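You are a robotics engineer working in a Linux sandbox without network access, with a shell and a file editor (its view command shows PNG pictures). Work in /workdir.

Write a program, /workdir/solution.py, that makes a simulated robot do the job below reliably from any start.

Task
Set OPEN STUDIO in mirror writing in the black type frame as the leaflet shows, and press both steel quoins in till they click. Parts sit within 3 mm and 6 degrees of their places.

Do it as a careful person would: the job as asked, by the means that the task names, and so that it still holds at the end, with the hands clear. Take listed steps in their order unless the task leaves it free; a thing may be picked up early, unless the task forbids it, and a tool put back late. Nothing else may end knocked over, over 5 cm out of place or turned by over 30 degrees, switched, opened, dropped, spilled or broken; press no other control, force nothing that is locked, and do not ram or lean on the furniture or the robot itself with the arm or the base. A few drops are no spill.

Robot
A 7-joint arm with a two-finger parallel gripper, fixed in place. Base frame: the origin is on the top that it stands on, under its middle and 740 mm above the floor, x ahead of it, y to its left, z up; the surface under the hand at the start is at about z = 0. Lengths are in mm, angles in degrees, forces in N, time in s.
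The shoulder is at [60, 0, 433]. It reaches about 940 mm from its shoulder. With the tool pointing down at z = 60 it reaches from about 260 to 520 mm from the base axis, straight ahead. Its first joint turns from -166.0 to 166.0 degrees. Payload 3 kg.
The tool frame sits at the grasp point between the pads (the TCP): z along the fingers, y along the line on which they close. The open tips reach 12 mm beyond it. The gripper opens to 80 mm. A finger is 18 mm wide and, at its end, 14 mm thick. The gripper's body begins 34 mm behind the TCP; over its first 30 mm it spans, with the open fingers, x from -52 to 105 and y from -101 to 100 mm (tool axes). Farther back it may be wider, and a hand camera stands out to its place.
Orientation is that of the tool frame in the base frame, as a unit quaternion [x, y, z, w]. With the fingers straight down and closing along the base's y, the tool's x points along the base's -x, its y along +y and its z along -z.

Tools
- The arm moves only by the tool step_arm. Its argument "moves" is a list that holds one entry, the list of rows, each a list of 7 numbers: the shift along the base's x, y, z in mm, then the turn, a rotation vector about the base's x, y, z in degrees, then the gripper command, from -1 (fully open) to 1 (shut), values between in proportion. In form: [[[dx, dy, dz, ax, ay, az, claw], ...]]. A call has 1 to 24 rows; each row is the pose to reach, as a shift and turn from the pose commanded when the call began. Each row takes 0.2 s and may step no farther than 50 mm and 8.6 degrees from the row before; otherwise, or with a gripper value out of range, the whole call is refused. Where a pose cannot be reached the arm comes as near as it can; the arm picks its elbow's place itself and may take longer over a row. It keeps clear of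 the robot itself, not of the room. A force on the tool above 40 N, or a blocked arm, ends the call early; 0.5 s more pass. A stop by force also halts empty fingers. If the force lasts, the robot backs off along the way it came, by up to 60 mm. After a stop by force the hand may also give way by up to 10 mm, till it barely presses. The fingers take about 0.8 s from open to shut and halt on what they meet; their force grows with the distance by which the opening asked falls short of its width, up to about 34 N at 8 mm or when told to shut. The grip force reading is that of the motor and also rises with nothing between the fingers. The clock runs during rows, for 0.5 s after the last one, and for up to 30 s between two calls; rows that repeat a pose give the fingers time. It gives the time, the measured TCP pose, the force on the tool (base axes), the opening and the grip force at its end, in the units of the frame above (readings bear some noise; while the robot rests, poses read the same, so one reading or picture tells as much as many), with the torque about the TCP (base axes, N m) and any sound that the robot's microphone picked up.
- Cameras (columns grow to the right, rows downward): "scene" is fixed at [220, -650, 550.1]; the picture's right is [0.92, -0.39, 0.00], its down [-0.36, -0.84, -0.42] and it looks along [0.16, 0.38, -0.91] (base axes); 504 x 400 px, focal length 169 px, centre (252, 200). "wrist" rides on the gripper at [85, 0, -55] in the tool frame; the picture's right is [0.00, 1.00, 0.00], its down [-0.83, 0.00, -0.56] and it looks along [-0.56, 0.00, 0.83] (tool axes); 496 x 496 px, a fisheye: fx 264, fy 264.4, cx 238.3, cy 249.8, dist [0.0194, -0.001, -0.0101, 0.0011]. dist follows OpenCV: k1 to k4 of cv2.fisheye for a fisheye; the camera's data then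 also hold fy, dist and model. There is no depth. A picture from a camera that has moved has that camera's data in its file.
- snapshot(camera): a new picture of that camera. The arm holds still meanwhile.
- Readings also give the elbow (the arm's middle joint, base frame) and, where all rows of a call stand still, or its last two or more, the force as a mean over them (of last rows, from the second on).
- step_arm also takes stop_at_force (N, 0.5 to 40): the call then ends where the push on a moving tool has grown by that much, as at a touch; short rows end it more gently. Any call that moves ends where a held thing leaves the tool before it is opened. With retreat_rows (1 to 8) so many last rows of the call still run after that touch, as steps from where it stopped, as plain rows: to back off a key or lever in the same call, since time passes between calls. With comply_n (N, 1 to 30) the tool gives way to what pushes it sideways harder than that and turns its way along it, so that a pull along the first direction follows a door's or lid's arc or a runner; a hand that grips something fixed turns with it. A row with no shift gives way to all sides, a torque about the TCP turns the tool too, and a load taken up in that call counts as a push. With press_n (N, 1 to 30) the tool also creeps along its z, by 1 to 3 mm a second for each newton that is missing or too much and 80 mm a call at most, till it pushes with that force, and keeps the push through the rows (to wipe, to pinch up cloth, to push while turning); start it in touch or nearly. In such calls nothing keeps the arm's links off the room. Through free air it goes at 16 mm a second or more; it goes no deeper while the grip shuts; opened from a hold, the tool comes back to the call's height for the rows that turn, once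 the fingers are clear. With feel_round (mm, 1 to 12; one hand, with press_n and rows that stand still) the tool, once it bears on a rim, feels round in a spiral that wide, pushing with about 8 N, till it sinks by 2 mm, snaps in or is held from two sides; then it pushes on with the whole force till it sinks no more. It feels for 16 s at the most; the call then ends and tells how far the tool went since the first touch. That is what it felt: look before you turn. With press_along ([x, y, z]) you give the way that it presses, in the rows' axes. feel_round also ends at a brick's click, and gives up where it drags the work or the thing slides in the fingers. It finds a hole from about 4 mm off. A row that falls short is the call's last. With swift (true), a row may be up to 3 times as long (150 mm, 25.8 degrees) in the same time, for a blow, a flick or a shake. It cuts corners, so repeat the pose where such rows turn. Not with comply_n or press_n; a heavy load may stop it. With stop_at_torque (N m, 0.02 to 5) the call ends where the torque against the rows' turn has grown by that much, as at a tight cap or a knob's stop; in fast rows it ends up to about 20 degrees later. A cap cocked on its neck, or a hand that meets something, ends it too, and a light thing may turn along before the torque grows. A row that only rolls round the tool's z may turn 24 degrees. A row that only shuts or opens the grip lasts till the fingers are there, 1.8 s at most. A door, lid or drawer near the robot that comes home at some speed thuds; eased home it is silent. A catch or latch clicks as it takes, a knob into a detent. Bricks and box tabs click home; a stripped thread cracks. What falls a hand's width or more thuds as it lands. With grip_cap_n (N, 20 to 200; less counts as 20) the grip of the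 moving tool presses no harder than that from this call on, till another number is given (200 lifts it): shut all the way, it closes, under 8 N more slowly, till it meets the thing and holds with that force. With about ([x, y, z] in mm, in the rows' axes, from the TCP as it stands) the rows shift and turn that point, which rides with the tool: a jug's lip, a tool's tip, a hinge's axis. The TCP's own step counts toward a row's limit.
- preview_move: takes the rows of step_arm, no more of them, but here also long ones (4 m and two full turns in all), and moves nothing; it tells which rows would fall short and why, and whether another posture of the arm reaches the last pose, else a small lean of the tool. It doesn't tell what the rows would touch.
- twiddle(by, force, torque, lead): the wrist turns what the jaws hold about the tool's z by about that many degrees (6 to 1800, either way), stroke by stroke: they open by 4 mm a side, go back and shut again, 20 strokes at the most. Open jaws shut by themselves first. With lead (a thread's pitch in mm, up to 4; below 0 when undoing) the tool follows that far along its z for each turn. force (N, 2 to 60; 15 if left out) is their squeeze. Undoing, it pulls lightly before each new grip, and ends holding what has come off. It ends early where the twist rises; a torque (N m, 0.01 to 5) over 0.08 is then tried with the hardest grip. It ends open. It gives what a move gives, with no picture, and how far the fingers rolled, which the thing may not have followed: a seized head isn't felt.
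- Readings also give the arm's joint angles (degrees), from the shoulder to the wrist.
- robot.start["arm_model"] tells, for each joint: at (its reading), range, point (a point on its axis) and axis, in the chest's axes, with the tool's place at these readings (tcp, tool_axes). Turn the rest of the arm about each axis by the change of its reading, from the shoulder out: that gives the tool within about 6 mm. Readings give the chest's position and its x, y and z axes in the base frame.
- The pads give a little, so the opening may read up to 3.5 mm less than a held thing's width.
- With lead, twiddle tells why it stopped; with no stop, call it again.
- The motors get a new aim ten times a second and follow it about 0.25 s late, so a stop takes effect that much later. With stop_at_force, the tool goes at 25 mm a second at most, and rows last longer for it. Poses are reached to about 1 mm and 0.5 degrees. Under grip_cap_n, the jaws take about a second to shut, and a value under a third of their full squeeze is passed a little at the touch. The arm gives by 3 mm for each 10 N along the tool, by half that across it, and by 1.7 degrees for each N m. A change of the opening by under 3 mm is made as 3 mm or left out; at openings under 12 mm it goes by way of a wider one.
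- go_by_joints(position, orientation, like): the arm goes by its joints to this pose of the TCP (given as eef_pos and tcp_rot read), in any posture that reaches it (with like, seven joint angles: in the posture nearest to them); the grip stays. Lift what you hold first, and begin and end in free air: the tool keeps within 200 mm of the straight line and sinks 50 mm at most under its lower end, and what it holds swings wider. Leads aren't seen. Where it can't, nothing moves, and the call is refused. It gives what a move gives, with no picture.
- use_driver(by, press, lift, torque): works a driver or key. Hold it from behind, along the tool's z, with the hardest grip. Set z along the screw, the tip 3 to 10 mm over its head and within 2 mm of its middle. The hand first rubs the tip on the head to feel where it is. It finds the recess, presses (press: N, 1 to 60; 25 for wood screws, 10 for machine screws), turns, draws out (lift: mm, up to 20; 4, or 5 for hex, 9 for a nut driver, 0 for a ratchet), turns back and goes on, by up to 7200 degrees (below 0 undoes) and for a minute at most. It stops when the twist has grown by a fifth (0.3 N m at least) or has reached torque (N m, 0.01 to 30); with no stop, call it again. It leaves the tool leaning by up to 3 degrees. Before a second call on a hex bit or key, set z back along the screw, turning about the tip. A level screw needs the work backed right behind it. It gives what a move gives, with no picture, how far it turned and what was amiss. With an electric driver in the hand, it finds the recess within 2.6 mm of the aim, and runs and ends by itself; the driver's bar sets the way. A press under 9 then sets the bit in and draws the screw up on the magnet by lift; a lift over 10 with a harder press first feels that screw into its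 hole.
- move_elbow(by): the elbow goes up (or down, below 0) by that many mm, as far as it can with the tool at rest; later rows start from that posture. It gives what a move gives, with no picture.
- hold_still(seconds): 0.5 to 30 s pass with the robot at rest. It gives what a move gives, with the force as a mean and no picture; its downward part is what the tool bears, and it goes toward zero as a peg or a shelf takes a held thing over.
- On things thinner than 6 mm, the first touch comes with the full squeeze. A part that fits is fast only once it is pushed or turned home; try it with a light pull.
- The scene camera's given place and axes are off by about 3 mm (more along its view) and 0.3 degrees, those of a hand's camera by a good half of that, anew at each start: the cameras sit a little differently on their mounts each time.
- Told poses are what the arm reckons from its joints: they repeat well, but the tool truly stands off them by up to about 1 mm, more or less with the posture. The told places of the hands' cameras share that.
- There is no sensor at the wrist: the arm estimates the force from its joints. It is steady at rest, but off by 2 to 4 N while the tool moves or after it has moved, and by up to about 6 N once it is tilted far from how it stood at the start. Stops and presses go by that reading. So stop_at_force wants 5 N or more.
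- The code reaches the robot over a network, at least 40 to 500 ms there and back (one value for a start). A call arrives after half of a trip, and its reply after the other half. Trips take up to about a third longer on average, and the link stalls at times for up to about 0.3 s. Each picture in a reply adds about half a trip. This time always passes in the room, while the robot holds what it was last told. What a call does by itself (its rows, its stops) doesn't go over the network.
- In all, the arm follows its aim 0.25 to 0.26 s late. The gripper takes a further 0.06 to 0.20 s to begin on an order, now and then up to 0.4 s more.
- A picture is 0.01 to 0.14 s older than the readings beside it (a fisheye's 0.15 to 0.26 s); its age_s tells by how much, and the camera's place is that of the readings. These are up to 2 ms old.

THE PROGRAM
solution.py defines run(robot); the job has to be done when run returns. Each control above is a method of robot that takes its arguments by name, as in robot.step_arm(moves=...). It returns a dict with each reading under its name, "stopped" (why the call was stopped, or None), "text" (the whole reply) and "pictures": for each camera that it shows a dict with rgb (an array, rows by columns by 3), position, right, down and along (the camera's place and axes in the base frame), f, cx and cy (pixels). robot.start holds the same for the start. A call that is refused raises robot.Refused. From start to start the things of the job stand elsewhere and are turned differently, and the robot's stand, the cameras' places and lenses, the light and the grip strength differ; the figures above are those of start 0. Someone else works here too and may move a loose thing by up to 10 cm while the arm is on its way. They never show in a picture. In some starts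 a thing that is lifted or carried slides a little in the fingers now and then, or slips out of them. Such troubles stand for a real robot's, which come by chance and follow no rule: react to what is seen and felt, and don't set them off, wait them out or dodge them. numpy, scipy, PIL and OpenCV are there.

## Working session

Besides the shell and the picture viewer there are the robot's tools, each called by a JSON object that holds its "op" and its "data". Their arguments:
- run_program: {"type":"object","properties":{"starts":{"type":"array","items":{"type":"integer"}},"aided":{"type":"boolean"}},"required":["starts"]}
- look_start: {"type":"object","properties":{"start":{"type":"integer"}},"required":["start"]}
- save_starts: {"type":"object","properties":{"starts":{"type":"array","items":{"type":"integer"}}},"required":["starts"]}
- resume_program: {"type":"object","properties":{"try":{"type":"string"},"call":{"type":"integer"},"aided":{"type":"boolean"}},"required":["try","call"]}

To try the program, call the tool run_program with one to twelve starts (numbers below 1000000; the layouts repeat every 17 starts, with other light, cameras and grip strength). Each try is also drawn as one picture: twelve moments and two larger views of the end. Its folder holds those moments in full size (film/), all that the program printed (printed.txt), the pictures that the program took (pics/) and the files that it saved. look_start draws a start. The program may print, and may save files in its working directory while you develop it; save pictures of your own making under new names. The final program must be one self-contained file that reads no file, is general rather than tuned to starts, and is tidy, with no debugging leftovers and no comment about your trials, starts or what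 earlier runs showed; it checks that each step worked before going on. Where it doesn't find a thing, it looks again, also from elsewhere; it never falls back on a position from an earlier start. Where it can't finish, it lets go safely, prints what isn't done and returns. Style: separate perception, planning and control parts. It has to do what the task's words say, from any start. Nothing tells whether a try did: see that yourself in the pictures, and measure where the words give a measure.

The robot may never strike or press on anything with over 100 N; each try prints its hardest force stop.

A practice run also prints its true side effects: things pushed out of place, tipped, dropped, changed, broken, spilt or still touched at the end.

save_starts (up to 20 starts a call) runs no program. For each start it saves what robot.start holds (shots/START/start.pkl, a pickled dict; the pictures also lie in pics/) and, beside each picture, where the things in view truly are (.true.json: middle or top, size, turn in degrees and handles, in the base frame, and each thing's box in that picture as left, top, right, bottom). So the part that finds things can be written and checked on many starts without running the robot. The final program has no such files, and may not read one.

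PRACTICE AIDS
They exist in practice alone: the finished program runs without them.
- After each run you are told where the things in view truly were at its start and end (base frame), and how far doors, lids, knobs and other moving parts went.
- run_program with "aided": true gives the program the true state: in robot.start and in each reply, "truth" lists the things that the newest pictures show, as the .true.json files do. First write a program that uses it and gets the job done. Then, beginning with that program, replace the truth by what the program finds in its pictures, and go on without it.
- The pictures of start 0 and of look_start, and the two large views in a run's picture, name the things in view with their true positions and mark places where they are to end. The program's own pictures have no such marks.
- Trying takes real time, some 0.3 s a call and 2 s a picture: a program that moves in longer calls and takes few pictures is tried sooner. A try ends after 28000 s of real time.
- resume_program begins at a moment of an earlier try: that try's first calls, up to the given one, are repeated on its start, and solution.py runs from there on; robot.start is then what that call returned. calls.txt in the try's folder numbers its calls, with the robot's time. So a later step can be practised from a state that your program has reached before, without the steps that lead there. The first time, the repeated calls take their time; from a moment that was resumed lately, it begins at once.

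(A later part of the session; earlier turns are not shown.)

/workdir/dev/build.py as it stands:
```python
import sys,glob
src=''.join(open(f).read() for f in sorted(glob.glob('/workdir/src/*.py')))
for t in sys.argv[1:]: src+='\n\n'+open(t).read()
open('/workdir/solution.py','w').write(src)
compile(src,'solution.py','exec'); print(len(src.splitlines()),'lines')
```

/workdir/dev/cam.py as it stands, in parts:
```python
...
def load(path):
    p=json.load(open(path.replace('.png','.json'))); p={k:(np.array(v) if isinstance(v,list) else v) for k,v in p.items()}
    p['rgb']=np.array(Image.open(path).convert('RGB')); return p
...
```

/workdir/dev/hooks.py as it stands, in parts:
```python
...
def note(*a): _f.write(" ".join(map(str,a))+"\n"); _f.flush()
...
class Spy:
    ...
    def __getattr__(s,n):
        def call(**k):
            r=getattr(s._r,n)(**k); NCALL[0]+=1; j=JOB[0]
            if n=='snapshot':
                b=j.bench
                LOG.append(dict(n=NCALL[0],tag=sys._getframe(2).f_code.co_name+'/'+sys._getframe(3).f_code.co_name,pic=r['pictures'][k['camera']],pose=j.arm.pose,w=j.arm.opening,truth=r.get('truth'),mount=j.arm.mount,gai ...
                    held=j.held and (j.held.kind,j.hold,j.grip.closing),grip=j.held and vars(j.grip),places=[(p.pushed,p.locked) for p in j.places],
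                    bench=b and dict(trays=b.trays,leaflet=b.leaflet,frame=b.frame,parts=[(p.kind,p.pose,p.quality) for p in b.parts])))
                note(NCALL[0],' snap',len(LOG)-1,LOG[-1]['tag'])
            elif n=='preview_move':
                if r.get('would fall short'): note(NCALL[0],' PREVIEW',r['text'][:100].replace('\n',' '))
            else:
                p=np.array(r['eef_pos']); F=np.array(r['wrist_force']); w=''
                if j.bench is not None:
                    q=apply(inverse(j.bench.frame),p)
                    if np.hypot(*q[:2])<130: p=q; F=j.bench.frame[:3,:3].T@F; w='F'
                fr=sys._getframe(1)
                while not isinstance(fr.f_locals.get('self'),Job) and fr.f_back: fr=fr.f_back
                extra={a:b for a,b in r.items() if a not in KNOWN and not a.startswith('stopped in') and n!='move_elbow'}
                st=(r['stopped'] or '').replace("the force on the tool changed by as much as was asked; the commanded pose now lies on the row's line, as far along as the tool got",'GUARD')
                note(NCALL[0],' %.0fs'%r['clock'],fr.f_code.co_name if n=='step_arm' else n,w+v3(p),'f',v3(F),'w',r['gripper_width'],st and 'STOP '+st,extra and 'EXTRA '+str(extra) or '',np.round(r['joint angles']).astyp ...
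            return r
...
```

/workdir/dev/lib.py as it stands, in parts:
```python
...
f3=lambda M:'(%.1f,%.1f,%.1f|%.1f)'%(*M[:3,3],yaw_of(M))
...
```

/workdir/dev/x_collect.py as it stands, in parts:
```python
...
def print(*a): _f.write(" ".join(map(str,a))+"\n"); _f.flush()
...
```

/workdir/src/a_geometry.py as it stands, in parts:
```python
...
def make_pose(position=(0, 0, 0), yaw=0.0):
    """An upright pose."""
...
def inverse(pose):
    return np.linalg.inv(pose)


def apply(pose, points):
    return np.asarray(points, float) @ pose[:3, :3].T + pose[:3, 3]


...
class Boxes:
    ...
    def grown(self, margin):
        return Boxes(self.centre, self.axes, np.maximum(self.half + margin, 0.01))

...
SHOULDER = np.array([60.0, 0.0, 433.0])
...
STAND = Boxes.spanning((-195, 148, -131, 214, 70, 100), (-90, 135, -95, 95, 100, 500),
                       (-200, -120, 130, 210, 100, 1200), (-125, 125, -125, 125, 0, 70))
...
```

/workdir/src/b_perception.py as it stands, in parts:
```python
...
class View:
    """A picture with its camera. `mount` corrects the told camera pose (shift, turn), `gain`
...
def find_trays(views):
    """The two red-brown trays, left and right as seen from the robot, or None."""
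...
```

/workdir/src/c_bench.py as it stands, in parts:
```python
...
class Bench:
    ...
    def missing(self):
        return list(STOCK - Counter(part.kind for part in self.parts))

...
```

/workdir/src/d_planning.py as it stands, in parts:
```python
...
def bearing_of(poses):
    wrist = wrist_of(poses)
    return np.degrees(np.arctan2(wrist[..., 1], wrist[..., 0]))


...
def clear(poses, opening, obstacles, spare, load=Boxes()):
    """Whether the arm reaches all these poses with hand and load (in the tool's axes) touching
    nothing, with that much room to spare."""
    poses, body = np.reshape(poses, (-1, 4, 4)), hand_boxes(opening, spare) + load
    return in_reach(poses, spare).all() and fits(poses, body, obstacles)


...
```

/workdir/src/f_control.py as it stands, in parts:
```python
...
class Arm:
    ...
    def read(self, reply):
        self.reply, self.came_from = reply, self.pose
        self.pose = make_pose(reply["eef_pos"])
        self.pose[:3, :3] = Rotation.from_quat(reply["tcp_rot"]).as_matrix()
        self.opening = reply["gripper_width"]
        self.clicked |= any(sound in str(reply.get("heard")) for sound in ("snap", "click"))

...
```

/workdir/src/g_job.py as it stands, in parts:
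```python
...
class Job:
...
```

```bash
cd /workdir; cat > dev/u1.py <<'E'
exec(open('/workdir/dev/lib.py').read())
for s in sorted(map(int,__import__('os').listdir('shots'))):
    if s%17!=14: continue
    st=pickle.load(open(f'shots/{s}/start.pkl','rb'))
    print(s,st['eef_pos'],st['tcp_rot'],st['joint angles'],st['elbow'],st['pictures']['scene']['position'])
st=pickle.load(open(f'shots/320/start.pkl','rb'))
print(st['arm_model'])
print([f3(t) for t in find_trays([View(st['pictures']['scene'])])])
E
OMP_NUM_THREADS=1 python3 dev/u1.py; grep -n "STAND" src/*.py | cut -c1-170; cat dev/mock.py | head -120
```

```text
14 [-206.7, 513.9, 321.4] [0.001, 1.0, 0.0, 0.0] [130.9, 13.0, -13.9, 119.2, 4.2, 48.2, 114.6] [-23.0, 126.1, 722.9] [400. 500. 710.]
116 [143.6, 509.0, 336.5] [0.001, 1.0, 0.0, 0.0] [80.6, 1.6, 0.0, 131.6, 0.0, 46.8, 80.7] [75.2, 90.2, 747.1] [ 50. 650. 550.]
133 [177.1, 435.8, 243.5] [0.001, 1.0, 0.0, 0.0] [72.6, 3.5, 2.3, 146.8, -0.2, 29.7, 75.3] [87.0, 97.9, 743.0] [ 50. 650. 550.]
150 [281.6, 338.2, 292.8] [0.0, 1.0, 0.0, 0.0] [54.8, -10.9, 2.0, 154.3, 0.6, 36.6, 56.3] [70.1, 19.1, 759.1] [ 50. 650. 710.]
167 [427.2, 316.9, 262.0] [0.0, 1.0, 0.0, 0.0] [39.2, 5.5, 1.6, 140.2, -0.2, 34.3, 41.0] [145.9, 73.1, 740.0] [400. 650. 550.]
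320 [-92.6, 322.3, 296.3] [0.0, 1.0, -0.001, -0.001] [50.6, -49.1, 70.6, 157.9, 56.1, 59.3, 75.0] [-139.9, -121.0, 661.0] [400. 650. 550.]
{'at': [50.62, -49.11, 70.58, 157.88, 56.11, 59.34, 74.99], 'range': [[-164.0, 164.0], [-99.0, 99.0], [-164.0, 164.0], [6.0, 174.0], [-164.0, 164.0], [-33.0, 179.0], [-209.0, 119.0]], 'point': [[60.0, 0.0, 0.0], [60.0, 0.0, 0.0], [-91.6, -184.6, 206.9], [-140.3, -121.4, 227.6], [-115.2, 237.8, 70.7], [-115.2, 237.8, 70.7], [-92.5, 322.6, -36.5]], 'axis': [[0.0, 0.0, 1.0], [-0.7729, 0.6345, 0.0], [-0.4796, -0.5842, 0.6547], [-0.6488, -0.2662, -0.7129], [0.2218, 0.83, -0.5118], [-0.966, 0.2585, 0.0005], [-0.001, -0.002, -1.0]], 'slides': [False, False, False, False, False, False, False], 'tcp': [-92.6, 322.4, -136.5], 'tool_axes': [[-1.0, -0.0004, 0.001], [-0.0004, 1.0, -0.002], [-0.001, -0.002, -1.0]]}
src/a_geometry.py:199:STAND = Boxes.spanning((-195, 148, -131, 214, 70, 100), (-90, 135, -95, 95, 100, 500),
src/b_perception.py:432:        rgb, seen, points = view.from_above((*SHOULDER[:2], TRAY_RIM), 1050, 6, STAND)
src/c_bench.py:28:        self.spots = spots[~STAND.grown(10).hide(np.array([0, 0, 3000]), spots)]
src/c_bench.py:46:        return STAND + BACKGROUND.at(self.leaflet)
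src/c_bench.py:49:        return (STAND.grown(4) + BACKGROUND.at(self.leaflet) + TABLE + TRAY_BODY.at(self.trays)
src/c_bench.py:55:        return sum(loose, STAND.grown(4) + BACKGROUND.at(self.leaflet) + TRAY_BODY.at(self.trays))
src/d_planning.py:166:        hidden = STAND.hide(apply(pose, CAMERA_OFFSET), around).sum()
src/g_job.py:84:            if self.travel(pose, obstacles=STAND.grown(4)):
src/g_job.py:91:        rough = STAND.grown(4) + TABLE + BACKGROUND.at(middle @ make_pose((0, 125, 0)))
src/g_job.py:97:                fitted = [fit_tray(view, tray, STAND) for tray in trays]
# offline kinematic mock: python3 dev/mock.py FIRST LAST [wild] ; V=1 for a trace
exec(open('/workdir/dev/p1.py').read().split("if __name__")[0])
import os,traceback
V=os.environ.get('V'); LENS=dict(f=264,fy=264.4,cx=238.3,cy=249.8,dist=[0.0194,-0.001,-0.0101,0.0011],model='fisheye',rgb=np.zeros((496,496,3),np.uint8))
CAM=np.eye(4); CAM[:3,:3]=np.column_stack([(0,1,0),unit(np.array([-.83,0,-.56])),unit(np.array([-.56,0,.83]))]); CAM[:3,3]=CAMERA_OFFSET
def say(*a):
    if V: print(W.calls,*a)
def free_spot(B,p,r,rng,turn=180):
    for _ in range(200):
        d=rng.uniform(20,r); a=rng.uniform(0,6.3); xy=p.pose[:2,3]+d*np.array([np.cos(a),np.sin(a)])
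        q=make_pose((*xy,B.floor((*xy,0))),yaw_of(p.pose)+rng.uniform(-turn,turn)); b=solid(p.kind).at(raised(q,.5))
        if (not b.grown((6,6,0)).overlaps(B.obstacles(without=p)).any() and not b.grown((25,25,80)).overlaps(B.furniture()).any() and not B.in_frame(q[:3,3])
            and np.hypot(*(xy-(60,0)))<800): return q
class World:
    class Refused(Exception): pass
    def __init__(s,seed,wild):
        s.rng=rng=np.random.default_rng(seed); s.B=B=layout(seed%17); s.calls=0; s.events=[]; s.held=None; s.w=80.; s.locked=set()
        B.leaflet=B.leaflet@make_pose((rng.uniform(-5,5),rng.uniform(-2,4),0))
        if wild:
            for _ in range(300):
                f=make_pose(apply(between(B.trays),(rng.uniform(-45,45),rng.uniform(-70,50),0)),rng.uniform(0,360)); b=FRAME_BODY.at(raised(f,.5))
                if not b.grown((6,6,0)).overlaps(TRAY_BODY.at(B.trays)+B.bodies()+B.furniture()).any(): B.frame=f; break
            for p in rng.choice([p for p in B.parts if p.kind in TYPE],2,replace=False):
                q=free_spot(B,p,100,rng); p.pose=p.pose if q is None else q
        c=between(B.trays)[:2,3]; s.pose=tool_pose((*c,200),bearing_of(tool_pose((*c,200)))+45); s.aim=s.pose
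        s.bias=rng.normal(0,.7,3)*(1,1,.3); s.mover=rng.integers(0,25); s.slip=rng.random()<.4
        s.start=s.reply(None)
    def reply(s,stopped,**k): return dict(stopped=stopped,eef_pos=s.pose[:3,3].copy(),tcp_rot=Rotation.from_matrix(s.pose[:3,:3]).as_quat(),gripper_width=s.w,elbow=SHOULDER,**{'joint angles':np.zeros(7)},**k)
    def preview_move(s,moves): s.calls+=1; return {}
    def move_elbow(s,by): return s.reply(None)
    def snapshot(s,camera):
        s.calls+=1; c=s.pose@CAM
        return {'pictures':{'wrist':dict(LENS,position=c[:3,3],right=c[:3,0],down=c[:3,1],along=c[:3,2])}}
    def settle(s,p):
        p.pose=make_pose((*p.pose[:2,3],s.B.floor(p.pose[:3,3])),yaw_of(p.pose))
    def claw(s,w):
        B=s.B
        if s.held and w>s.w+1: s.settle(s.held); s.held=None
        if not s.held and w<s.w:
            gap=Boxes.spanning((-9,9,-s.w/2,s.w/2,-6,12)).at(s.pose)
            hit=[p for p in B.parts if gap.overlaps(p.body()).any()]
            if len(hit)>1: s.events.append('two in grip')
            if hit:
                p=hit[0]; y=s.pose[:3,1]; ax=int(abs(y@p.pose[:3,1])>abs(y@p.pose[:3,0])); a=p.pose[:3,ax]*np.sign(p.pose[:3,ax]@y)
                if w<SIZE[p.kind][ax]:
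                    p.pose=p.pose@make_pose(yaw=np.degrees(np.arcsin(np.cross(a,y)[2]))); p.pose[:3,3]+=y*(y@(s.pose[:3,3]-p.pose[:3,3]))
                    s.held=p; s.rel=inverse(s.pose)@p.pose; s.w=SIZE[p.kind][ax]-.4; say('grasp',p.kind,f3(p.pose),'ax',ax,'lean %.0f'%np.degrees(np.arccos(min(1,-s.pose[2,2]))),'z %.0f'%s.pose[2,3],'twist %.0f'%twist_of(s.pose))
        if not s.held: s.w=w
    def step_arm(s,moves,stop_at_force=None):
        s.calls+=1; B=s.B; rng=s.rng; R=np.array(moves[0]); assert len(R)<=24
        d=np.diff(np.vstack([np.zeros(7),R]),axis=0); assert np.linalg.norm(d[:,:3],axis=1).max()<=50,'step'
        rr=Rotation.from_rotvec(np.vstack([np.zeros(3),R[:,3:6]]),degrees=True); assert np.degrees((rr[1:]*rr[:-1].inv()).magnitude()).max()<=8.6,'turn'
        s.claw(40*(1-R[0,6])); P=[]; last=s.pose; stick=rng.uniform(-.6,.6,3)*(abs(R[-1,:3]).max()>.01)
        for r in R:
            g=np.eye(4); g[:3,:3]=turned(r[3:6])[:3,:3]@s.aim[:3,:3]; g[:3,3]=s.aim[:3,3]+r[:3]
            n=int(np.linalg.norm(g[:3,3]-last[:3,3])/(.4 if stop_at_force or abs(d[:,:3]).max()<4 else 6))+1
            for t in np.arange(1,n+1)/n:
                q=g.copy(); q[:3,3]=last[:3,3]*(1-t)+g[:3,3]*t; P.append(q)
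            last=g
        P=np.array(P); way=P[-1,:3,3]-s.pose[:3,3]; level=abs(way[2])<.5*np.hypot(*way[:2])
        if not s.held and np.linalg.norm(way)>100:
            s.mover-=1
            if s.mover==0:
                p=min((p for p in B.parts),key=lambda p:distance(p.pose,P[-1])); q=None if B.in_frame(p.pose[:3,3]) else free_spot(B,p,100,rng,40)
                if q is not None: p.pose=q; say('MOVED',p.kind)
        if s.held and s.slip and np.linalg.norm(way)>30 and way[2]>-5 and rng.random()<.04:
            s.rel=inverse(s.pose)@raised(s.pose@s.rel,-rng.uniform(3,9)); say('SLIDE')
        pushed=None
        if s.w<1 and level and stop_at_force:
            c=[p for p in B.parts if finger_boxes(0).at(P).overlaps(p.body()).any()]; pushed=min(c,key=lambda p:abs((inverse(B.frame)@p.pose)[0,3]-(inverse(B.frame)@s.pose)[0,3]),default=None)
        body=(PALM+CAMERA_BODY+finger_boxes(s.w)).grown(-.5)
        if s.held: body=body+solid(s.held.kind).grown((-.7,-.7,-.2)).at(s.rel)
        O=STAND+BACKGROUND.at(B.leaflet)+TABLE+TRAY_BODY.at(B.trays)+FRAME_BODY.at(B.frame)+sum((p.body() for p in B.parts if p is not s.held and p is not pushed),Boxes())
        H=body.at(P).overlaps(O).reshape(len(P),-1); H&=~body.at(s.pose).overlaps(O); hit=H.any(1); stopped=None; extra={}
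        end=P[-1]
        if hit.any() and abs(R[:,:6]).max()>.01:
            i=np.argmax(hit); k=np.argmax(H[i]); q=min((p for p in B.parts),key=lambda p:distance(p.pose,s.pose))
            if q.kind==QUOIN and s.w<1 and way[2]<-15 and distance(q.pose,s.pose)<13:
                if rng.random()<.8 and q not in s.locked: s.locked.add(q); extra['heard']='snap'
            elif not stop_at_force and k<len(body.half)-bool(s.held): s.events.append('hit %d@%d'%(k,s.calls))
            elif not stop_at_force and level: s.events.append('load hit@%d'%s.calls); say('LOADHIT',f3(s.pose),f3(P[i]),f3(P[-1]),f3(P[i]@s.rel),np.nonzero(O.overlaps(body.at(P[i]))))
            elif k<5: s.events.append('palm touch@%d'%s.calls)
            if stop_at_force or way[2]<0: stopped='force'; end=P[i-1] if i else s.pose; say('stop',k)
        if pushed:
            F=inverse(B.frame); home=min((pl for pl in lay_out() if pl.kind==pushed.kind),key=lambda pl:abs(pl.home[0,3]-(F@pushed.pose)[0,3]))
            for _ in range(300):
                if not finger_boxes(0).at(end).overlaps(pushed.body()).any() or (F@pushed.pose)[1,3]>=home.home[1,3]: break
                q=F@pushed.pose; pushed.pose=B.frame@make_pose((q[0,3],q[1,3]+.25,BED),180*round(yaw_of(q)/180))
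        if pushed: say('pushed',pushed.kind,f3(inverse(B.frame)@pushed.pose),'tool',f3(inverse(B.frame)@end),stopped)
        s.aim=end; s.pose=make_pose(0*stick if stopped else stick*(1,1,.5))@end
        if s.held: s.held.pose=s.pose@s.rel
        return s.reply(stopped,**extra)
def noisy(pose,k=1.):
    r=W.rng; return make_pose(W.pose[:3,:3]@W.bias*(1,1,0)*.6)@pose@make_pose((*r.normal(0,.3*k,2),0),r.normal(0,.3*k))
def _judge(b,view,kind,guess,hiders,span):
    for p in W.B.parts:
        e=inverse(guess)@p.pose; per=180 if kind in REVERSIBLE else 360
        if p.kind==kind and p is not W.held and (abs(e[:2,3])<np.array(span[:2])+2).all() and abs(wrap(yaw_of(e),per))<12 and abs(e[2,3])<4:
            q=noisy(guess@make_pose((*e[:2,3],0),wrap(yaw_of(e),per)),(.3 if kind in SPACERS else 1)*(4 if W.rng.random()<.01 else 1)); return Part(kind,q,.85),Fit(q,.9,.9,1)
    return Part(kind,guess,0.),Fit(guess,.2,.2,1)
Bench.judge=_judge
def guess_parts(view,kinds,hiders):
    for p in W.B.parts:
        if p.kind in kinds and distance(p.pose,view.pose)<min(1.4*view.eye[2],230)-30:
            t=p.pose[:3,3]+(0,0,min(SIZE[p.kind][2],21.5))
            if view.shows(t[None],hiders)[0]: yield p.kind,make_pose(view.eye+(t-view.eye)*(25-view.eye[2])/(t[2]-view.eye[2]),yaw_of(p.pose))
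def fit_held(view,kind,guess,closing):
    t=W.held.pose; t=t@make_pose(yaw=180) if abs(wrap(yaw_of(t)-yaw_of(guess)))>90 else t
    return Fit(make_pose(W.pose[:3,:3]@W.bias*(1,1,0)*.4)@noisy(t,.4),.9,.9,1)
def _track(b,view): b.move_frame(noisy(W.B.frame,.5)); return True
Bench.track_frame=_track
Bench.track_trays=lambda b,v:None
def _fallen(b,views,kind):
    for p in W.B.parts:
        if p.kind==kind and distance(p.pose,b.last_seen[kind])<56 and all(distance(p.pose,q.pose)>8 for q in b.parts): return Part(kind,noisy(p.pose),.8)
Bench.locate_fallen=_fallen
def _survey(j):
    B=W.B; j.bench=Bench(B.trays,noisy(B.leaflet,.5)@make_pose((0,W.rng.normal(0,.7),0)),noisy(B.frame)); j.bench.parts=[Part(p.kind,noisy(p.pose,1.5),.8) for p in B.parts]; W.job=j
Job.survey=_survey
_ti=Trouble.__init__Traceback (most recent call last):
  File "/workdir/dev/u1.py", line 8, in <module>
    print([f3(t) for t in find_trays([View(st['pictures']['scene'])])])
                          ~~~~~~~~~~^^^^^^^^^^^^^^^^^^^^^^^^^^^^^^^^^
TypeError: 'NoneType' object is not iterable
```

```bash
cd /workdir; sed -n 190,215p src/a_geometry.py; sed -n 405,470p src/b_perception.py
```

```text
LEAFLET_PRINTS = [[(-135.5, 93.2), (-57.5, 79.2), (-71.9, 16.6), (-151.1, 30.8)],
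                  [(59.4, 85.5), (137.7, 85.5), (137.7, 17.0), (59.6, 17.0)]]

SHOULDER = np.array([60.0, 0.0, 433.0])
FINGER_TIP, FINGER_HALF, FINGER_THICKNESS, FULL_OPENING = 12.0, 9.0, 14.0, 80.0
CAMERA_OFFSET = np.array([85.0, 0.0, -55.0])
PALM = Boxes.spanning((-20, 20, -102, 102, -135, -34), (-44, 44, -44, 44, -250, -85),
                      (-52, 0, -20, 20, -105, -39))
CAMERA_BODY = Boxes.spanning((66, 108, -17, 17, -100, -46), (20, 70, -10, 10, -120, -72))
STAND = Boxes.spanning((-195, 148, -131, 214, 70, 100), (-90, 135, -95, 95, 100, 500),
                       (-200, -120, 130, 210, 100, 1200), (-125, 125, -125, 125, 0, 70))


def finger_boxes(opening):
    """Both fingers in the tool's axes."""
    spans = []
    for side in (-1, 1):
        for half, inner, outer, back, front in ((FINGER_HALF, 0, FINGER_THICKNESS, -6, FINGER_TIP),
                                                (10, 5, 20, -14, -6), (10.5, 8, 27, -34, -14)):
            spans.append((-half, half, side * (opening / 2 + inner), side * (opening / 2 + outer),
                          back, front))
    return Boxes.spanning(*spans)


def solid(kind):
    """The box around a part, in its own axes."""


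def band(points, half, inner, outer):
    """Even weights, adding up to 1, on a band between two offsets of a rectangle."""
    beyond = (abs(points) - half).max(-1)
    inside = (beyond > inner) & (beyond <= outer)
    return inside / inside.sum()


def best_matches(image, points, paint, half, yaws, count, apart):
    """The poses, with their scores, at which a turned template answers most to an image."""
    step = points[0, 1, 0] - points[0, 0, 0]
    answers = np.array([cv2.filter2D(image.astype(np.float32), -1, stencil(paint, half, step, yaw),
                                     borderType=cv2.BORDER_CONSTANT) for yaw in yaws])
    score, matches = answers.max(0), []
    for _ in range(count):
        cell = np.unravel_index(np.argmax(score), score.shape)
        yaw = yaws[np.argmax(answers[:, cell[0], cell[1]])]
        matches.append((make_pose((*points[cell][:2], 0), yaw), float(score[cell])))
        score[np.linalg.norm(points - points[cell], axis=2) < apart] = -np.inf
    return matches


def find_trays(views):
    """The two red-brown trays, left and right as seen from the robot, or None."""
    maps, weights = [], []
    for view in views:
        rgb, seen, points = view.from_above((*SHOULDER[:2], TRAY_RIM), 1050, 6, STAND)
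        _, red, yellow = tones(cv2.GaussianBlur(rgb, (0, 0), 1))
        maps.append(np.where(seen, ramp(red, 0.14, 0.27) * (yellow < 0.6), 0.3))
        weights.append(1e-9 + seen * (100 / np.linalg.norm(points - view.eye, axis=2)) ** 4)
    wood = np.average(maps, 0, weights)
    half = TRAY_HALF.mean()
    matches = best_matches(wood, points, lambda p: band(p, half, -half, 0) - band(p, half, 0, 28),
                           225, np.arange(0, 90, 5), 5, 200)
    pairs = []
    for (left, a), (right, b) in product(matches, matches):
        line = right[:2, 3] - left[:2, 3]
        yaw = np.degrees(np.arctan2(line[1], line[0]))
        turns = [wrap(yaw_of(tray) - yaw, 90) for tray in (left, right)]
        robot = apply(inverse(make_pose(left[:3, 3], yaw)), SHOULDER)
        if 440 < np.hypot(*line) < 660 and robot[1] < 0 and max(map(abs, turns)) < 20:
            pairs.append((min(a, b), [make_pose(tray[:3, 3], yaw + turn)
                                      for tray, turn in zip((left, right), turns)]))
    score, trays = max(pairs, key=lambda pair: pair[0], default=(0, None))
    return trays if score > 0.3 else None


def fit_tray(view, guess, hiders):
    """The pose of a tray; if it does not fit at the guess, the best one far around."""
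    fits = []
    for x, y in sorted(product(range(-100, 101, 20), repeat=2), key=lambda shift: np.hypot(*shift)):
        fits.append(fit_pose([view], tray_shape, guess @ make_pose((x, y, 0)), ON_TABLE, hiders,
                             TRAY_REACHES))
        if fits[-1].support > 0.8 or fits[0].seen < 0.5:
            break
    return max(fits, key=lambda fit: fit.support)


def between(trays):
    """The pose midway between the trays, with x to the right one."""
    left, right = (tray[:3, 3] for tray in trays)
    return make_pose((left + right) / 2, np.degrees(np.arctan2(*(right - left)[1::-1])))


def find_leaflet(view, trays):
```

View /workdir/runs/037_start320/pics/000_scene.png

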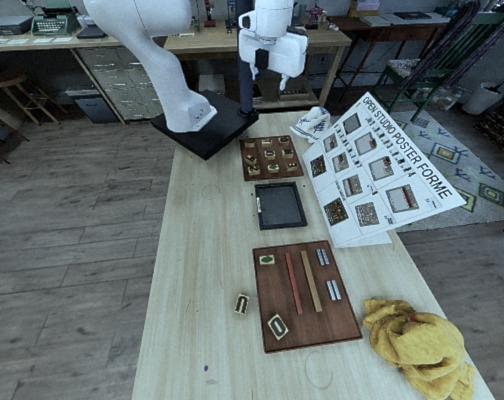

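{"op": "run_program", "data": {"starts": []}}

```text
refused: 1 to 12 whole numbers below 1000000
```

```bash
cd /workdir; grep -n "def tones" -A14 src/*.py | cut -d- -f3- ; grep -n "def balance_white" -A16 src/*.py | cut -d- -f3-; grep -n "class View" -A75 src/*.py | cut -d- -f3-; grep -n "tones(" src/*.py | cut -c1-160
cat > dev/x_survey.py <<'E'
Job.set_forme=lambda j:note('SURVEYED',j.bench.missing(),[f3(t) for t in j.bench.trays],f3(j.bench.frame))
E
sed -i "s/r\['text'\]\[:100\]/r['text'][:400]/" dev/hooks.py
python3 dev/build.py dev/hooks.py dev/x_survey.py
```

```text
src/b_perception.py:394:def tones(rgb):
    """Logarithmic lightness, redness and yellowness."""
    red, green, blue = np.moveaxis(np.log(rgb + 4), -1, 0)
    return green, red - green, green - blue


def stencil(paint, half, step, yaw):
    """A square template: `paint` gives its values from points in the turned thing's axes."""
    line = np.arange(-round(half / step), round(half / step) + 1) * step
    x, y = np.meshgrid(line, line)
    return paint(np.dstack([x, y]) @ make_pose(yaw=yaw)[:2, :2]).astype(np.float32)


def band(points, half, inner, outer):
    """Even weights, adding up to 1, on a band between two offsets of a rectangle."""
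src/b_perception.py:382:def balance_white(views, frame):
    """The gains that make the frame's bed grey."""
    bed = apply(frame, list(product(range(-60, 61, 10), range(-40, 51, 10), [BED])))
    samples = [view.colours(view.project(bed)[None])[0][view.shows(bed)] for view in views]
    colour = np.median(np.vstack(samples), 0)
    return colour.mean() / colour


# ======================================================================================
# Perception: finding things without a first guess
# ======================================================================================

def tones(rgb):
    """Logarithmic lightness, redness and yellowness."""
    red, green, blue = np.moveaxis(np.log(rgb + 4), -1, 0)
    return green, red - green, green - blue

src/b_perception.py:7:class View:
    """A picture with its camera. `mount` corrects the told camera pose (shift, turn), `gain`
    its colour cast; `hand` is the part of the robot that is in the way."""

    def __init__(self, picture, mount=np.zeros(6), hand=Boxes(), gain=np.ones(3)):
        self.picture, self.hand = picture, hand
        self.rgb = (picture["rgb"] * gain).astype(np.float32)
        told = np.eye(4)
        told[:3, :3] = np.column_stack([picture[k] for k in ("right", "down", "along")])
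        told[:3, 3] = picture["position"]
        self.pose = told @ turned(mount[3:], mount[:3])
        self.eye = self.pose[:3, 3]
        self.fisheye = picture.get("model") == "fisheye"

    def project(self, points):
        x, y, z = np.moveaxis((points - self.eye) @ self.pose[:3, :3], -1, 0)
        lens = self.picture
        if self.fisheye:
            radius = np.hypot(x, y) + 1e-9
            angle = np.arctan2(radius, z)
            scale = angle * np.polyval([*lens["dist"][::-1], 1], angle ** 2) / radius
        else:
            scale = 1 / np.maximum(z, 1e-6)
        return np.stack([lens["cx"] + lens["f"] * x * scale,
                         lens["cy"] + lens.get("fy", lens["f"]) * y * scale], -1)

    def shows(self, points, hiders=Boxes()):
        """For each point, whether it lies in the picture and nothing hides it."""
        height, width = self.rgb.shape[:2]
        u, v = self.project(points).T
        inside = (u > 4) & (u < width - 5) & (v > 4) & (v < height - 5)
        if self.fisheye:
            inside &= np.hypot(u - self.picture["cx"], v - self.picture["cy"]) < 0.55 * width
        inside[inside] = ~(self.hand + hiders).hide(self.eye, points[inside])
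        return inside

    def colours(self, pixels):
        """The colours at an array of pixels (rows by columns by 2)."""
        pixels = np.clip(pixels, -10, 2000).astype(np.float32)
        return np.maximum(cv2.remap(self.rgb, pixels, None, cv2.INTER_CUBIC), 0)

    def from_above(self, centre, half, step, hiders=Boxes()):
        """A square of a level plane as seen from above (rows along y), and where it is seen."""
        line = np.arange(-round(half / step), round(half / step) + 1) * step
        x, y = np.meshgrid(centre[0] + line, centre[1] + line)
        points = np.dstack([x, y, np.full_like(x, centre[2])])
        seen = self.shows(points.reshape(-1, 3), hiders).reshape(x.shape)
        return self.colours(self.project(points)), seen, points


# What an edge looks like: lighter outside, darker outside, either, or either with wood inside.
LIGHTER, DARKER, EITHER, WOODEN = 1, -1, 0, 2


@dataclass
class Edges:
    """Points on edges, their direction, the outward way, and what they look like."""
    points: np.ndarray
    along: np.ndarray
    outward: np.ndarray
    polarity: np.ndarray

    @classmethod
    def line(cls, start, end, outward, polarity=EITHER, step=1.5):
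        start, end = np.array(start, float), np.array(end, float)
        length = np.linalg.norm(end - start)
        trim = min(1.0, length / 4) if length > 6 else length / 4
        share = np.linspace(trim, length - trim, max(2, round(length / step))) / length
        n = len(share)
        return cls(start + share[:, None] * (end - start), np.tile(unit(end - start), (n, 1)),
                   np.tile(np.array(outward, float), (n, 1)), np.full(n, polarity))

    @classmethod
    def polygon(cls, corners, z, polarity=EITHER, step=1.5):
        """The sides of a level polygon with clockwise corners."""
        corners = np.array(corners, float)
src/b_perception.py:394:def tones(rgb):
src/b_perception.py:433:        _, red, yellow = tones(cv2.GaussianBlur(rgb, (0, 0), 1))
src/b_perception.py:478:    light = tones(view.colours(view.project(points).reshape(len(guesses), -1, 2)))[0]
src/b_perception.py:487:    light, red, _ = tones(rgb)
src/b_perception.py:498:        tones(view.colours(view.project(apply(f.pose, label))))[0]))
src/b_perception.py:529:    light, red, yellow = tones(rgb)
src/b_perception.py:546:    light, red, yellow = tones(rgb)
2352 lines
```

{"op": "run_program", "data": {"starts": [320]}}

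```text
start 320: the program ran to its end; ended at 10 s after 23 calls; force stops 0; side effects: none; picture: runs/039_start320/film.png
truly, at the start (base frame, mm): type frame middle [99.0, 534.0, 9.0], turned 44.0 degrees; leaf block middle [-25.0, 421.0, 17.0], turned 45.0 degrees; letter o block middle [-81.0, 364.0, 17.0], turned 44.0 degrees; letter p block middle [-6.0, 317.0, 17.0], turned 0.0 degrees; letter e block middle [-81.0, 477.0, 17.0], turned 49.0 degrees; letter n block middle [-138.0, 421.0, 17.0], turned 40.0 degrees; leaf block middle [290.0, 615.0, 17.0], turned 45.0 degrees; letter s block middle [32.0, 364.0, 17.0], turned 49.0 degrees; letter t block middle [-138.0, 308.0, 17.0], turned 41.0 degrees; letter u block middle [423.0, 629.0, 12.0], turned -67.0 degrees; letter d block middle [-194.0, 364.0, 17.0], turned 46.0 degrees; letter i block middle [-81.0, 251.0, 17.0], turned 40.0 degrees; letter o block middle [404.0, 730.0, 17.0], turned 163.0 degrees; narrow spacer bar middle [290.0, 707.0, 13.0], turned 45.0 degrees; wide spacer bar middle [255.0, 742.0, 13.0], turned 45.0 degrees; spring quoin middle [177.0, 742.0, 14.0], turned 45.0 degrees
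truly, at the end (base frame, mm): type frame middle [99.0, 534.0, 9.0], turned 44.0 degrees; leaf block middle [-25.0, 421.0, 17.0], turned 45.0 degrees; letter o block middle [-81.0, 364.0, 17.0], turned 44.0 degrees; letter p block middle [-6.0, 317.0, 17.0], turned 0.0 degrees; letter e block middle [-81.0, 477.0, 17.0], turned 49.0 degrees; letter n block middle [-138.0, 421.0, 17.0], turned 40.0 degrees; leaf block middle [290.0, 615.0, 17.0], turned 45.0 degrees; letter s block middle [32.0, 364.0, 17.0], turned 49.0 degrees; letter t block middle [-138.0, 308.0, 17.0], turned 41.0 degrees; letter u block middle [423.0, 629.0, 12.0], turned -67.0 degrees; letter d block middle [-194.0, 364.0, 17.0], turned 46.0 degrees; letter i block middle [-81.0, 251.0, 17.0], turned 40.0 degrees; letter o block middle [404.0, 730.0, 17.0], turned 163.0 degrees; narrow spacer bar middle [290.0, 707.0, 13.0], turned 45.0 degrees; wide spacer bar middle [255.0, 742.0, 13.0], turned 45.0 degrees; spring quoin middle [177.0, 742.0, 14.0], turned 45.0 degrees
Stopped: the trays, the frame or the leaflet were not found.
Not done: leaf, O, P, E, N, leaf, narrow spacer, S, T, U, D, I, O, wide spacer, quoin, quoin
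```

```bash
cd /workdir; python3 dev/build.py; cut -c1-420 runs/039_start320/dev.txt | head -30; sed -n 470,575p src/b_perception.py
```

```text
2258 lines
1  1s rise -92.4,321.6,340.2 f -0.3,0.7,-1.4 w 80.0   
2  PREVIEW would fall short: row 2 (row 2: the arm would meet the robot's body; short by 72.0 mm and 49.0 degrees; another posture of the arm reaches the last pose)
3  PREVIEW would fall short: row 2, 3, 4 (row 2: the arm would meet the robot's body; short by 17.0 mm and 16.0 degrees; another posture of the arm reaches the last pose)
4  PREVIEW would fall short: row 2, 3, 4 (row 2: the arm would meet the robot's body; short by 20.0 mm and 19.0 degrees; another posture of the arm reaches the last pose)
5  PREVIEW would fall short: row 2, 3, 4 (row 2: the arm would meet the robot's body; short by 26.0 mm and 25.0 degrees; another posture of the arm reaches the last pose)
6  PREVIEW would fall short: row 2, 3, 4 (row 2: the arm would meet the robot's body; short by 41.0 mm and 39.0 degrees; another posture of the arm reaches the last pose)
7  PREVIEW would fall short: row 1 (row 1: the arm would meet the robot's body; short by 310.0 mm and 49.0 degrees; another posture of the arm reaches the last pose)
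8  PREVIEW would fall short: row 2, 3 (row 2: the arm would meet the robot's body; short by 310.0 mm and 53.0 degrees; another posture of the arm reaches the last pose)
9  PREVIEW would fall short: row 2, 3 (row 2: the arm would meet the robot's body; short by 310.0 mm and 53.0 degrees; another posture of the arm reaches the last pose)
10  PREVIEW would fall short: row 2, 3 (row 2: the arm would meet the robot's body; short by 323.0 mm and 55.0 degrees; another posture of the arm reaches the last pose)
11  PREVIEW would fall short: row 2, 3 (row 2: the arm would meet the robot's body; short by 321.0 mm and 55.0 degrees; another posture of the arm reaches the last pose)
12  PREVIEW would fall short: row 1, 2 (row 1: the arm would meet the robot's body; short by 221.0 mm and 8.0 degrees; another posture of the arm reaches the last pose)
13  PREVIEW would fall short: row 2, 3, 4 (row 2: the arm would meet the robot's body; short by 223.0 mm and 8.0 degrees; another posture of the arm reaches the last pose)
14  PREVIEW would fall short: row 2, 3, 4 (row 2: the arm would meet the robot's body; short by 235.0 mm and 9.0 degrees; another posture of the arm reaches the last pose)
15  PREVIEW would fall short: row 2, 3, 4 (row 2: the arm would meet the robot's body; short by 233.0 mm and 9.0 degrees; another posture of the arm reaches the last pose)
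16  PREVIEW would fall short: row 2, 3, 4 (row 2: the arm would meet the robot's body; short by 246.0 mm and 8.0 degrees; another posture of the arm reaches the last pose)
17  PREVIEW would fall short: row 1, 2, 3, 4 (row 1: the arm would meet the robot's body; short by 95.0 mm and 0.0 degrees; another posture of the arm reaches the last pose)
18  PREVIEW would fall short: row 1, 2, 3, 4 (row 1: the arm would meet the robot's body; short by 102.0 mm and 0.0 degrees; another posture of the arm reaches the last pose)
19  PREVIEW would fall short: row 1, 2, 3, 4 (row 1: the arm would meet the robot's body; short by 117.0 mm and 0.0 degrees; another posture of the arm reaches the last pose)
20  PREVIEW would fall short: row 1, 2, 3, 4 (row 1: the arm would meet the robot's body; short by 89.0 mm and 0.0 degrees; another posture of the arm reaches the last pose)
21  PREVIEW would fall short: row 1, 2, 3, 4 (row 1: the arm would meet the robot's body; short by 246.0 mm and 0.0 degrees; another posture of the arm reaches the last pose)
22  PREVIEW would fall short: row 1, 2, 3, 4, 5 (row 1: the arm would meet the robot's body; short by 246.0 mm and 0.0 degrees; another posture of the arm reaches the last pose)
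TROUBLE the trays, the frame or the leaflet were not found
23  10s rise -92.4,321.6,340.1 f -0.3,0.6,-1.4 w 80.0   
def find_leaflet(view, trays):
    """The leaflet behind the trays, by the two dark prints at its foot."""
    edges = leaflet_shape(None)
    sides = np.array([edges.points + k * edges.outward for k in (3, -3)])
    guesses = np.array([between(trays) @ make_pose((x, y, 0), yaw) for x, y, yaw in
                        product(range(-72, 61, 4), range(120, 181, 4), range(-6, 7, 2))])
    points = (np.einsum("gij,spj->gspi", guesses[:, :3, :3], sides)
              + guesses[:, None, None, :3, 3])
    light = tones(view.colours(view.project(points).reshape(len(guesses), -1, 2)))[0]
    outside, inside = np.moveaxis(light.reshape(len(guesses), 2, -1), 1, 0)
    best = guesses[np.argmax(np.clip(outside - inside, -1, 1).mean(1))]
    return fit_pose([view], leaflet_shape, best, ON_TABLE)


def find_frame(view, around, hiders=Boxes()):
    """The black frame, the right way round by its label."""
    rgb, seen, points = view.from_above((*around[:2], RAIL_TOP), 330, 3)
    light, red, _ = tones(rgb)
    dark = ramp(np.percentile(light[seen], 70) - light, 0.1, 0.7) * ramp(red, 0.45, 0.2)
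    matches = best_matches(np.where(seen, dark, 0.3), points,
                           lambda p: band(p, FRAME_OUTER, -13, 0) - band(p, FRAME_OUTER, 3, 15),
                           145, np.arange(0, 180, 3), 1, 0)
    guesses = [matches[0][0] @ make_pose(yaw=yaw) for yaw in (0, 180)]
    both_ways = [fit_pose([view], frame_shape, guess, ON_TABLE, hiders) for guess in guesses]
    x0, x1, y0, y1 = LABEL
    label = np.array([[(x, (y0 + y1) / 2 + y, RAIL_TOP) for x in np.linspace(x0 + 2, x1 - 2, 15)]
                      for y in (-2, 2)])
    return max(both_ways, key=lambda f: f.support + np.mean(
        tones(view.colours(view.project(apply(f.pose, label))))[0]))


def darkness(kind, points):
    """Where the top of a type block or a quoin is dark."""
    return GLYPHS[kind].covers(points) if kind in TYPE else abs(points[..., 1]) < QUOIN_CORE


def top_pattern(kind):
    """Template weights for the top of a part: positive where it is light."""
    half = SIZE[kind][:2] / 2

    def paint(points):
        if kind in SPACERS:
            return band(points, half, -8, 0) - band(points, half, 1, 8)
        inside = (abs(points) < half).all(-1)
        dark = darkness(kind, points) & inside
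        return (inside & ~dark) / np.sum(inside & ~dark) - dark / dark.sum()

    return paint


def likeness(view, kind, pose, hiders):
    """How well the top of a supposed part shows the colours of its kind, from 0 to 1."""
    x, y, z = SIZE[kind]
    grid = np.array(list(product(np.arange(0.8 - x / 2, x / 2 - 0.5),
                                 np.arange(0.8 - y / 2, y / 2 - 0.5), [min(z, BODY_HEIGHT)])))
    grid = grid[view.shows(apply(pose, grid), hiders)]
    if len(grid) < 100:
        return 0.0
    rgb = view.colours(view.project(apply(pose, grid))[None])[0]
    light, red, yellow = tones(rgb)
    warmth = red + yellow
    if kind in SPACERS:
        is_red = np.median(red - yellow) > 0.15
        return float(np.median(warmth) > 0.2 and is_red == (kind == NARROW))
    dark = (darkness(kind, grid) if kind == QUOIN else
            GLYPHS[kind].shades(grid, apply(inverse(pose), view.eye)))
    if dark.all() or not dark.any() or (np.median(warmth[~dark]) < 0.14) != (kind == QUOIN):
        return 0.0
    if kind in TYPE and (np.median(red[dark]) < -0.1) != (kind == "leaf"):
        return 0.0
    cues = [light + warmth, rgb @ (1, 0, -1)] if kind in TYPE else [light]
    return max(0.0, *(np.corrcoef(cue, ~dark)[0, 1] for cue in cues))


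def top_features(rgb, kind, blur):
    """Images in which the top of a part of this kind looks like its template."""
    light, red, yellow = tones(rgb)
    contrast = np.tanh((light + red - cv2.GaussianBlur(light + red, (0, 0), blur)) / 0.15)
    warmth = cv2.GaussianBlur(red + yellow, (0, 0), 1)
    inked = np.where(contrast > 0, contrast, contrast * ramp(warmth, 0.7, 0.35))
    steel = np.where(contrast > 0, contrast * (2 * ramp(warmth, 0.5, 0.2) - 1), inked)
    return {NARROW: [red - yellow], WIDE: [contrast, red + yellow],
            QUOIN: [steel]}.get(kind, [inked])


def template_span(kind, coarseness):
    """Half the size of a part's template, and the turns at which to try it."""
    half = np.hypot(*SIZE[kind][:2]) / 2 + (8 if kind in SPACERS else 0)
    return half, np.arange(0, 180 if kind in REVERSIBLE else 360, coarseness * min(7.5, 220 / half))


def guess_parts(view, kinds, hiders):
    """Rough poses, as kind and pose of the top, for parts around the point under the camera."""
    height = TYPE_HEIGHT + 2
    rgb, seen, points = view.from_above((*view.eye[:2], height), min(1.4 * view.eye[2], 230), 1.5,
                                        hiders)
    for kind in kinds:
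        for image in top_features(rgb, kind, 4):
            image = np.where(seen, image, np.median(image[seen]))
            for pose, _ in best_matches(image, points, top_pattern(kind), *template_span(kind, 1),
                                        4, 14):
                yield kind, raised(pose, height)


# ======================================================================================
# Perception: parts that have fallen
```

{"op": "save_starts", "data": {"starts": [400,401,402,403,404,405,406,407,408,409,410,411,412,413,414,415,416,417,418,419]}}

```text
shots/400: start.pkl, pics/000_scene.true.json, pics/000_wrist.true.json
shots/401: start.pkl, pics/000_scene.true.json, pics/000_wrist.true.json
shots/402: start.pkl, pics/000_scene.true.json, pics/000_wrist.true.json
shots/403: start.pkl, pics/000_scene.true.json, pics/000_wrist.true.json
shots/404: start.pkl, pics/000_scene.true.json, pics/000_wrist.true.json
shots/405: start.pkl, pics/000_scene.true.json, pics/000_wrist.true.json
shots/406: start.pkl, pics/000_scene.true.json, pics/000_wrist.true.json
shots/407: start.pkl, pics/000_scene.true.json, pics/000_wrist.true.json
shots/408: start.pkl, pics/000_scene.true.json, pics/000_wrist.true.json
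shots/409: start.pkl, pics/000_scene.true.json, pics/000_wrist.true.json
shots/410: start.pkl, pics/000_scene.true.json, pics/000_wrist.true.json
shots/411: start.pkl, pics/000_scene.true.json, pics/000_wrist.true.json
shots/412: start.pkl, pics/000_scene.true.json, pics/000_wrist.true.json
shots/413: start.pkl, pics/000_scene.true.json, pics/000_wrist.true.json
shots/414: start.pkl, pics/000_scene.true.json, pics/000_wrist.true.json
shots/415: start.pkl, pics/000_scene.true.json, pics/000_wrist.true.json
shots/416: start.pkl, pics/000_scene.true.json, pics/000_wrist.true.json
shots/417: start.pkl, pics/000_scene.true.json, pics/000_wrist.true.json
shots/418: start.pkl, pics/000_scene.true.json, pics/000_wrist.true.json
shots/419: start.pkl, pics/000_scene.true.json, pics/000_wrist.true.json
```

{"op": "save_starts", "data": {"starts": [422,439,456,473,490,507,524,541,558,575,592,609,626,643,660,677,694,711,728,745]}}

```text
shots/422: start.pkl, pics/000_scene.true.json, pics/000_wrist.true.json
shots/439: start.pkl, pics/000_scene.true.json, pics/000_wrist.true.json
shots/456: start.pkl, pics/000_scene.true.json, pics/000_wrist.true.json
shots/473: start.pkl, pics/000_scene.true.json, pics/000_wrist.true.json
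shots/490: start.pkl, pics/000_scene.true.json, pics/000_wrist.true.json
shots/507: start.pkl, pics/000_scene.true.json, pics/000_wrist.true.json
shots/524: start.pkl, pics/000_scene.true.json, pics/000_wrist.true.json
shots/541: start.pkl, pics/000_scene.true.json, pics/000_wrist.true.json
shots/558: start.pkl, pics/000_scene.true.json, pics/000_wrist.true.json
shots/575: start.pkl, pics/000_scene.true.json, pics/000_wrist.true.json
shots/592: start.pkl, pics/000_scene.true.json, pics/000_wrist.true.json
shots/609: start.pkl, pics/000_scene.true.json, pics/000_wrist.true.json
shots/626: start.pkl, pics/000_scene.true.json, pics/000_wrist.true.json
shots/643: start.pkl, pics/000_scene.true.json, pics/000_wrist.true.json
shots/660: start.pkl, pics/000_scene.true.json, pics/000_wrist.true.json
shots/677: start.pkl, pics/000_scene.true.json, pics/000_wrist.true.json
shots/694: start.pkl, pics/000_scene.true.json, pics/000_wrist.true.json
shots/711: start.pkl, pics/000_scene.true.json, pics/000_wrist.true.json
shots/728: start.pkl, pics/000_scene.true.json, pics/000_wrist.true.json
shots/745: start.pkl, pics/000_scene.true.json, pics/000_wrist.true.json
```

```bash
cd /workdir; cat > dev/u2.py <<'E'
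exec(open('/workdir/dev/lib.py').read())
import os
for s in sorted(map(int,os.listdir('shots'))):
    st=pickle.load(open(f'shots/{s}/start.pkl','rb'))
    P=make_pose(st['eef_pos']); P[:3,:3]=Rotation.from_quat(st['tcp_rot']).as_matrix()
    off=apply(inverse(make_pose(SHOULDER,bearing_of(P))),st['elbow'])[1]
    if abs(off)>60 or abs(bearing_of(P))>100 or np.hypot(*(P[:2,3]-(60,0)))<340: print(s,s%17,st['eef_pos'],'bearing %.0f r %.0f off %.0f'%(bearing_of(P),np.hypot(*(P[:2,3]-(60,0))),off),np.round(st['joint angles']).astype(int).tolist(),clear(P,80,STAND.grown(4),0))
E
OMP_NUM_THREADS=1 python3 dev/u2.py; head -30 dev/p1.py | cut -c1-220
```

```text
4 4 [454.5, -169.5, 295.5] bearing -23 r 429 off -82 [40, -16, -65, 149, -23, 40, -7] True
14 14 [-206.7, 513.9, 321.4] bearing 117 r 579 off 16 [131, 13, -14, 119, 4, 48, 115] True
106 4 [-138.6, -375.8, 318.1] bearing -118 r 425 off -0 [-117, -11, 0, 150, 0, 41, -118] True
119 0 [-122.5, -382.6, 323.7] bearing -115 r 424 off -1 [-115, -12, 0, 149, 0, 42, -115] True
123 4 [-59.8, -465.0, 315.2] bearing -104 r 480 off 0 [-104, -2, 0, 140, 0, 42, -104] True
136 0 [-189.7, -511.4, 288.4] bearing -116 r 569 off 2 [-115, 14, -1, 122, 0, 43, -116] True
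174 4 [-168.5, -486.5, 250.5] bearing -115 r 537 off 2 [-114, 14, -2, 130, 1, 36, -116] True
320 14 [-92.6, 322.3, 296.3] bearing 115 r 357 off 232 [51, -49, 71, 158, 56, 59, 75] True
408 0 [-136.0, -463.0, 290.2] bearing -113 r 503 off 0 [-112, 5, -1, 136, 0, 40, -113] True
422 14 [-91.9, 486.3, 274.5] bearing 107 r 509 off 14 [127, 8, -19, 135, 4, 38, 104] True
541 14 [-87.7, 324.0, 301.9] bearing 115 r 356 off 235 [50, -50, 70, 158, 56, 60, 74] True
592 14 [-65.1, 419.2, 324.9] bearing 107 r 437 off 58 [60, -14, 48, 147, 15, 44, 96] True
711 14 [-199.9, 484.5, 268.1] bearing 118 r 550 off 18 [132, 14, -14, 127, 5, 39, 114] True
728 14 [-10.5, 373.9, 270.4] bearing 101 r 380 off 74 [54, -17, 51, 158, 23, 34, 84] True
745 14 [-93.1, 391.7, 287.0] bearing 111 r 421 off 31 [76, -9, 36, 152, 9, 36, 105] True
exec(open('/workdir/dev/lib.py').read())
def layout(s):
    T=[]
    for c in('scene','wrist'):
        for t in json.load(open(f'/workdir/shots/{s}/pics/000_{c}.true.json'))['things']:
            if not any(u['name']==t['name'] and u['centre']==t['centre'] for u in T): T.append(t)
    P=tparts(T); g=lambda k:[p for p in P if p.kind==k][0]
    q=g(QUOIN); P.append(Part(QUOIN,q.pose@make_pose((90,0,0))))
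    n=g('N').pose; t1=make_pose((*n[:2,3],0),yaw_of(n)+5)@make_pose((-5,-80,0)); t2=raised(g(NARROW).pose,-5.3)@make_pose((26,22,0))
    F=[t for t in T if t['name']=='type frame'][0]
    mid=between([t1,t2]); mid=make_pose(mid[:3,3],round(yaw_of(mid)/45)*45)
    B=Bench([t1,t2],mid@make_pose((-30,148,0)),make_pose((*F['centre'][:2],0),F['yaw'])); B.parts=P
    return B
if __name__=='__main__':
  for s in range(17):
    B=layout(s); cur=tool_pose((*B.frame[:2,3],90)); out=[]; t0=time.time(); done=[]
    for place in lay_out():
        part=min((p for p in B.parts if p.kind==place.kind and p not in done),key=lambda p:distance(p.pose,B.trays[0]))
        g=next(setting_grips(B,part,part.pose,place,cur),None); note=''
        if g is None:
            f=next(fetching_grips(B,part),None)
            if f is None: note='NOFETCH'
            else:
                r=next(resting_poses(B,part,f.hold,f.width,place,f.at(part.pose)),None)
                note='fetch(l%.0f,d%d,s%d,a%d)'%(np.degrees(np.arccos(-f.hold[2,2])),f.drag,f.skew,f.closing)
                if r is None: note+='NOREST'
                else: part.pose=r; g=next(setting_grips(B,part,part.pose,place,cur),None)
        if g:
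            if g.drag: note+='d%d'%g.drag
            if g.hold[2,2]>-.99: note+='L%.0f'%np.degrees(np.arccos(-g.hold[2,2]))
```

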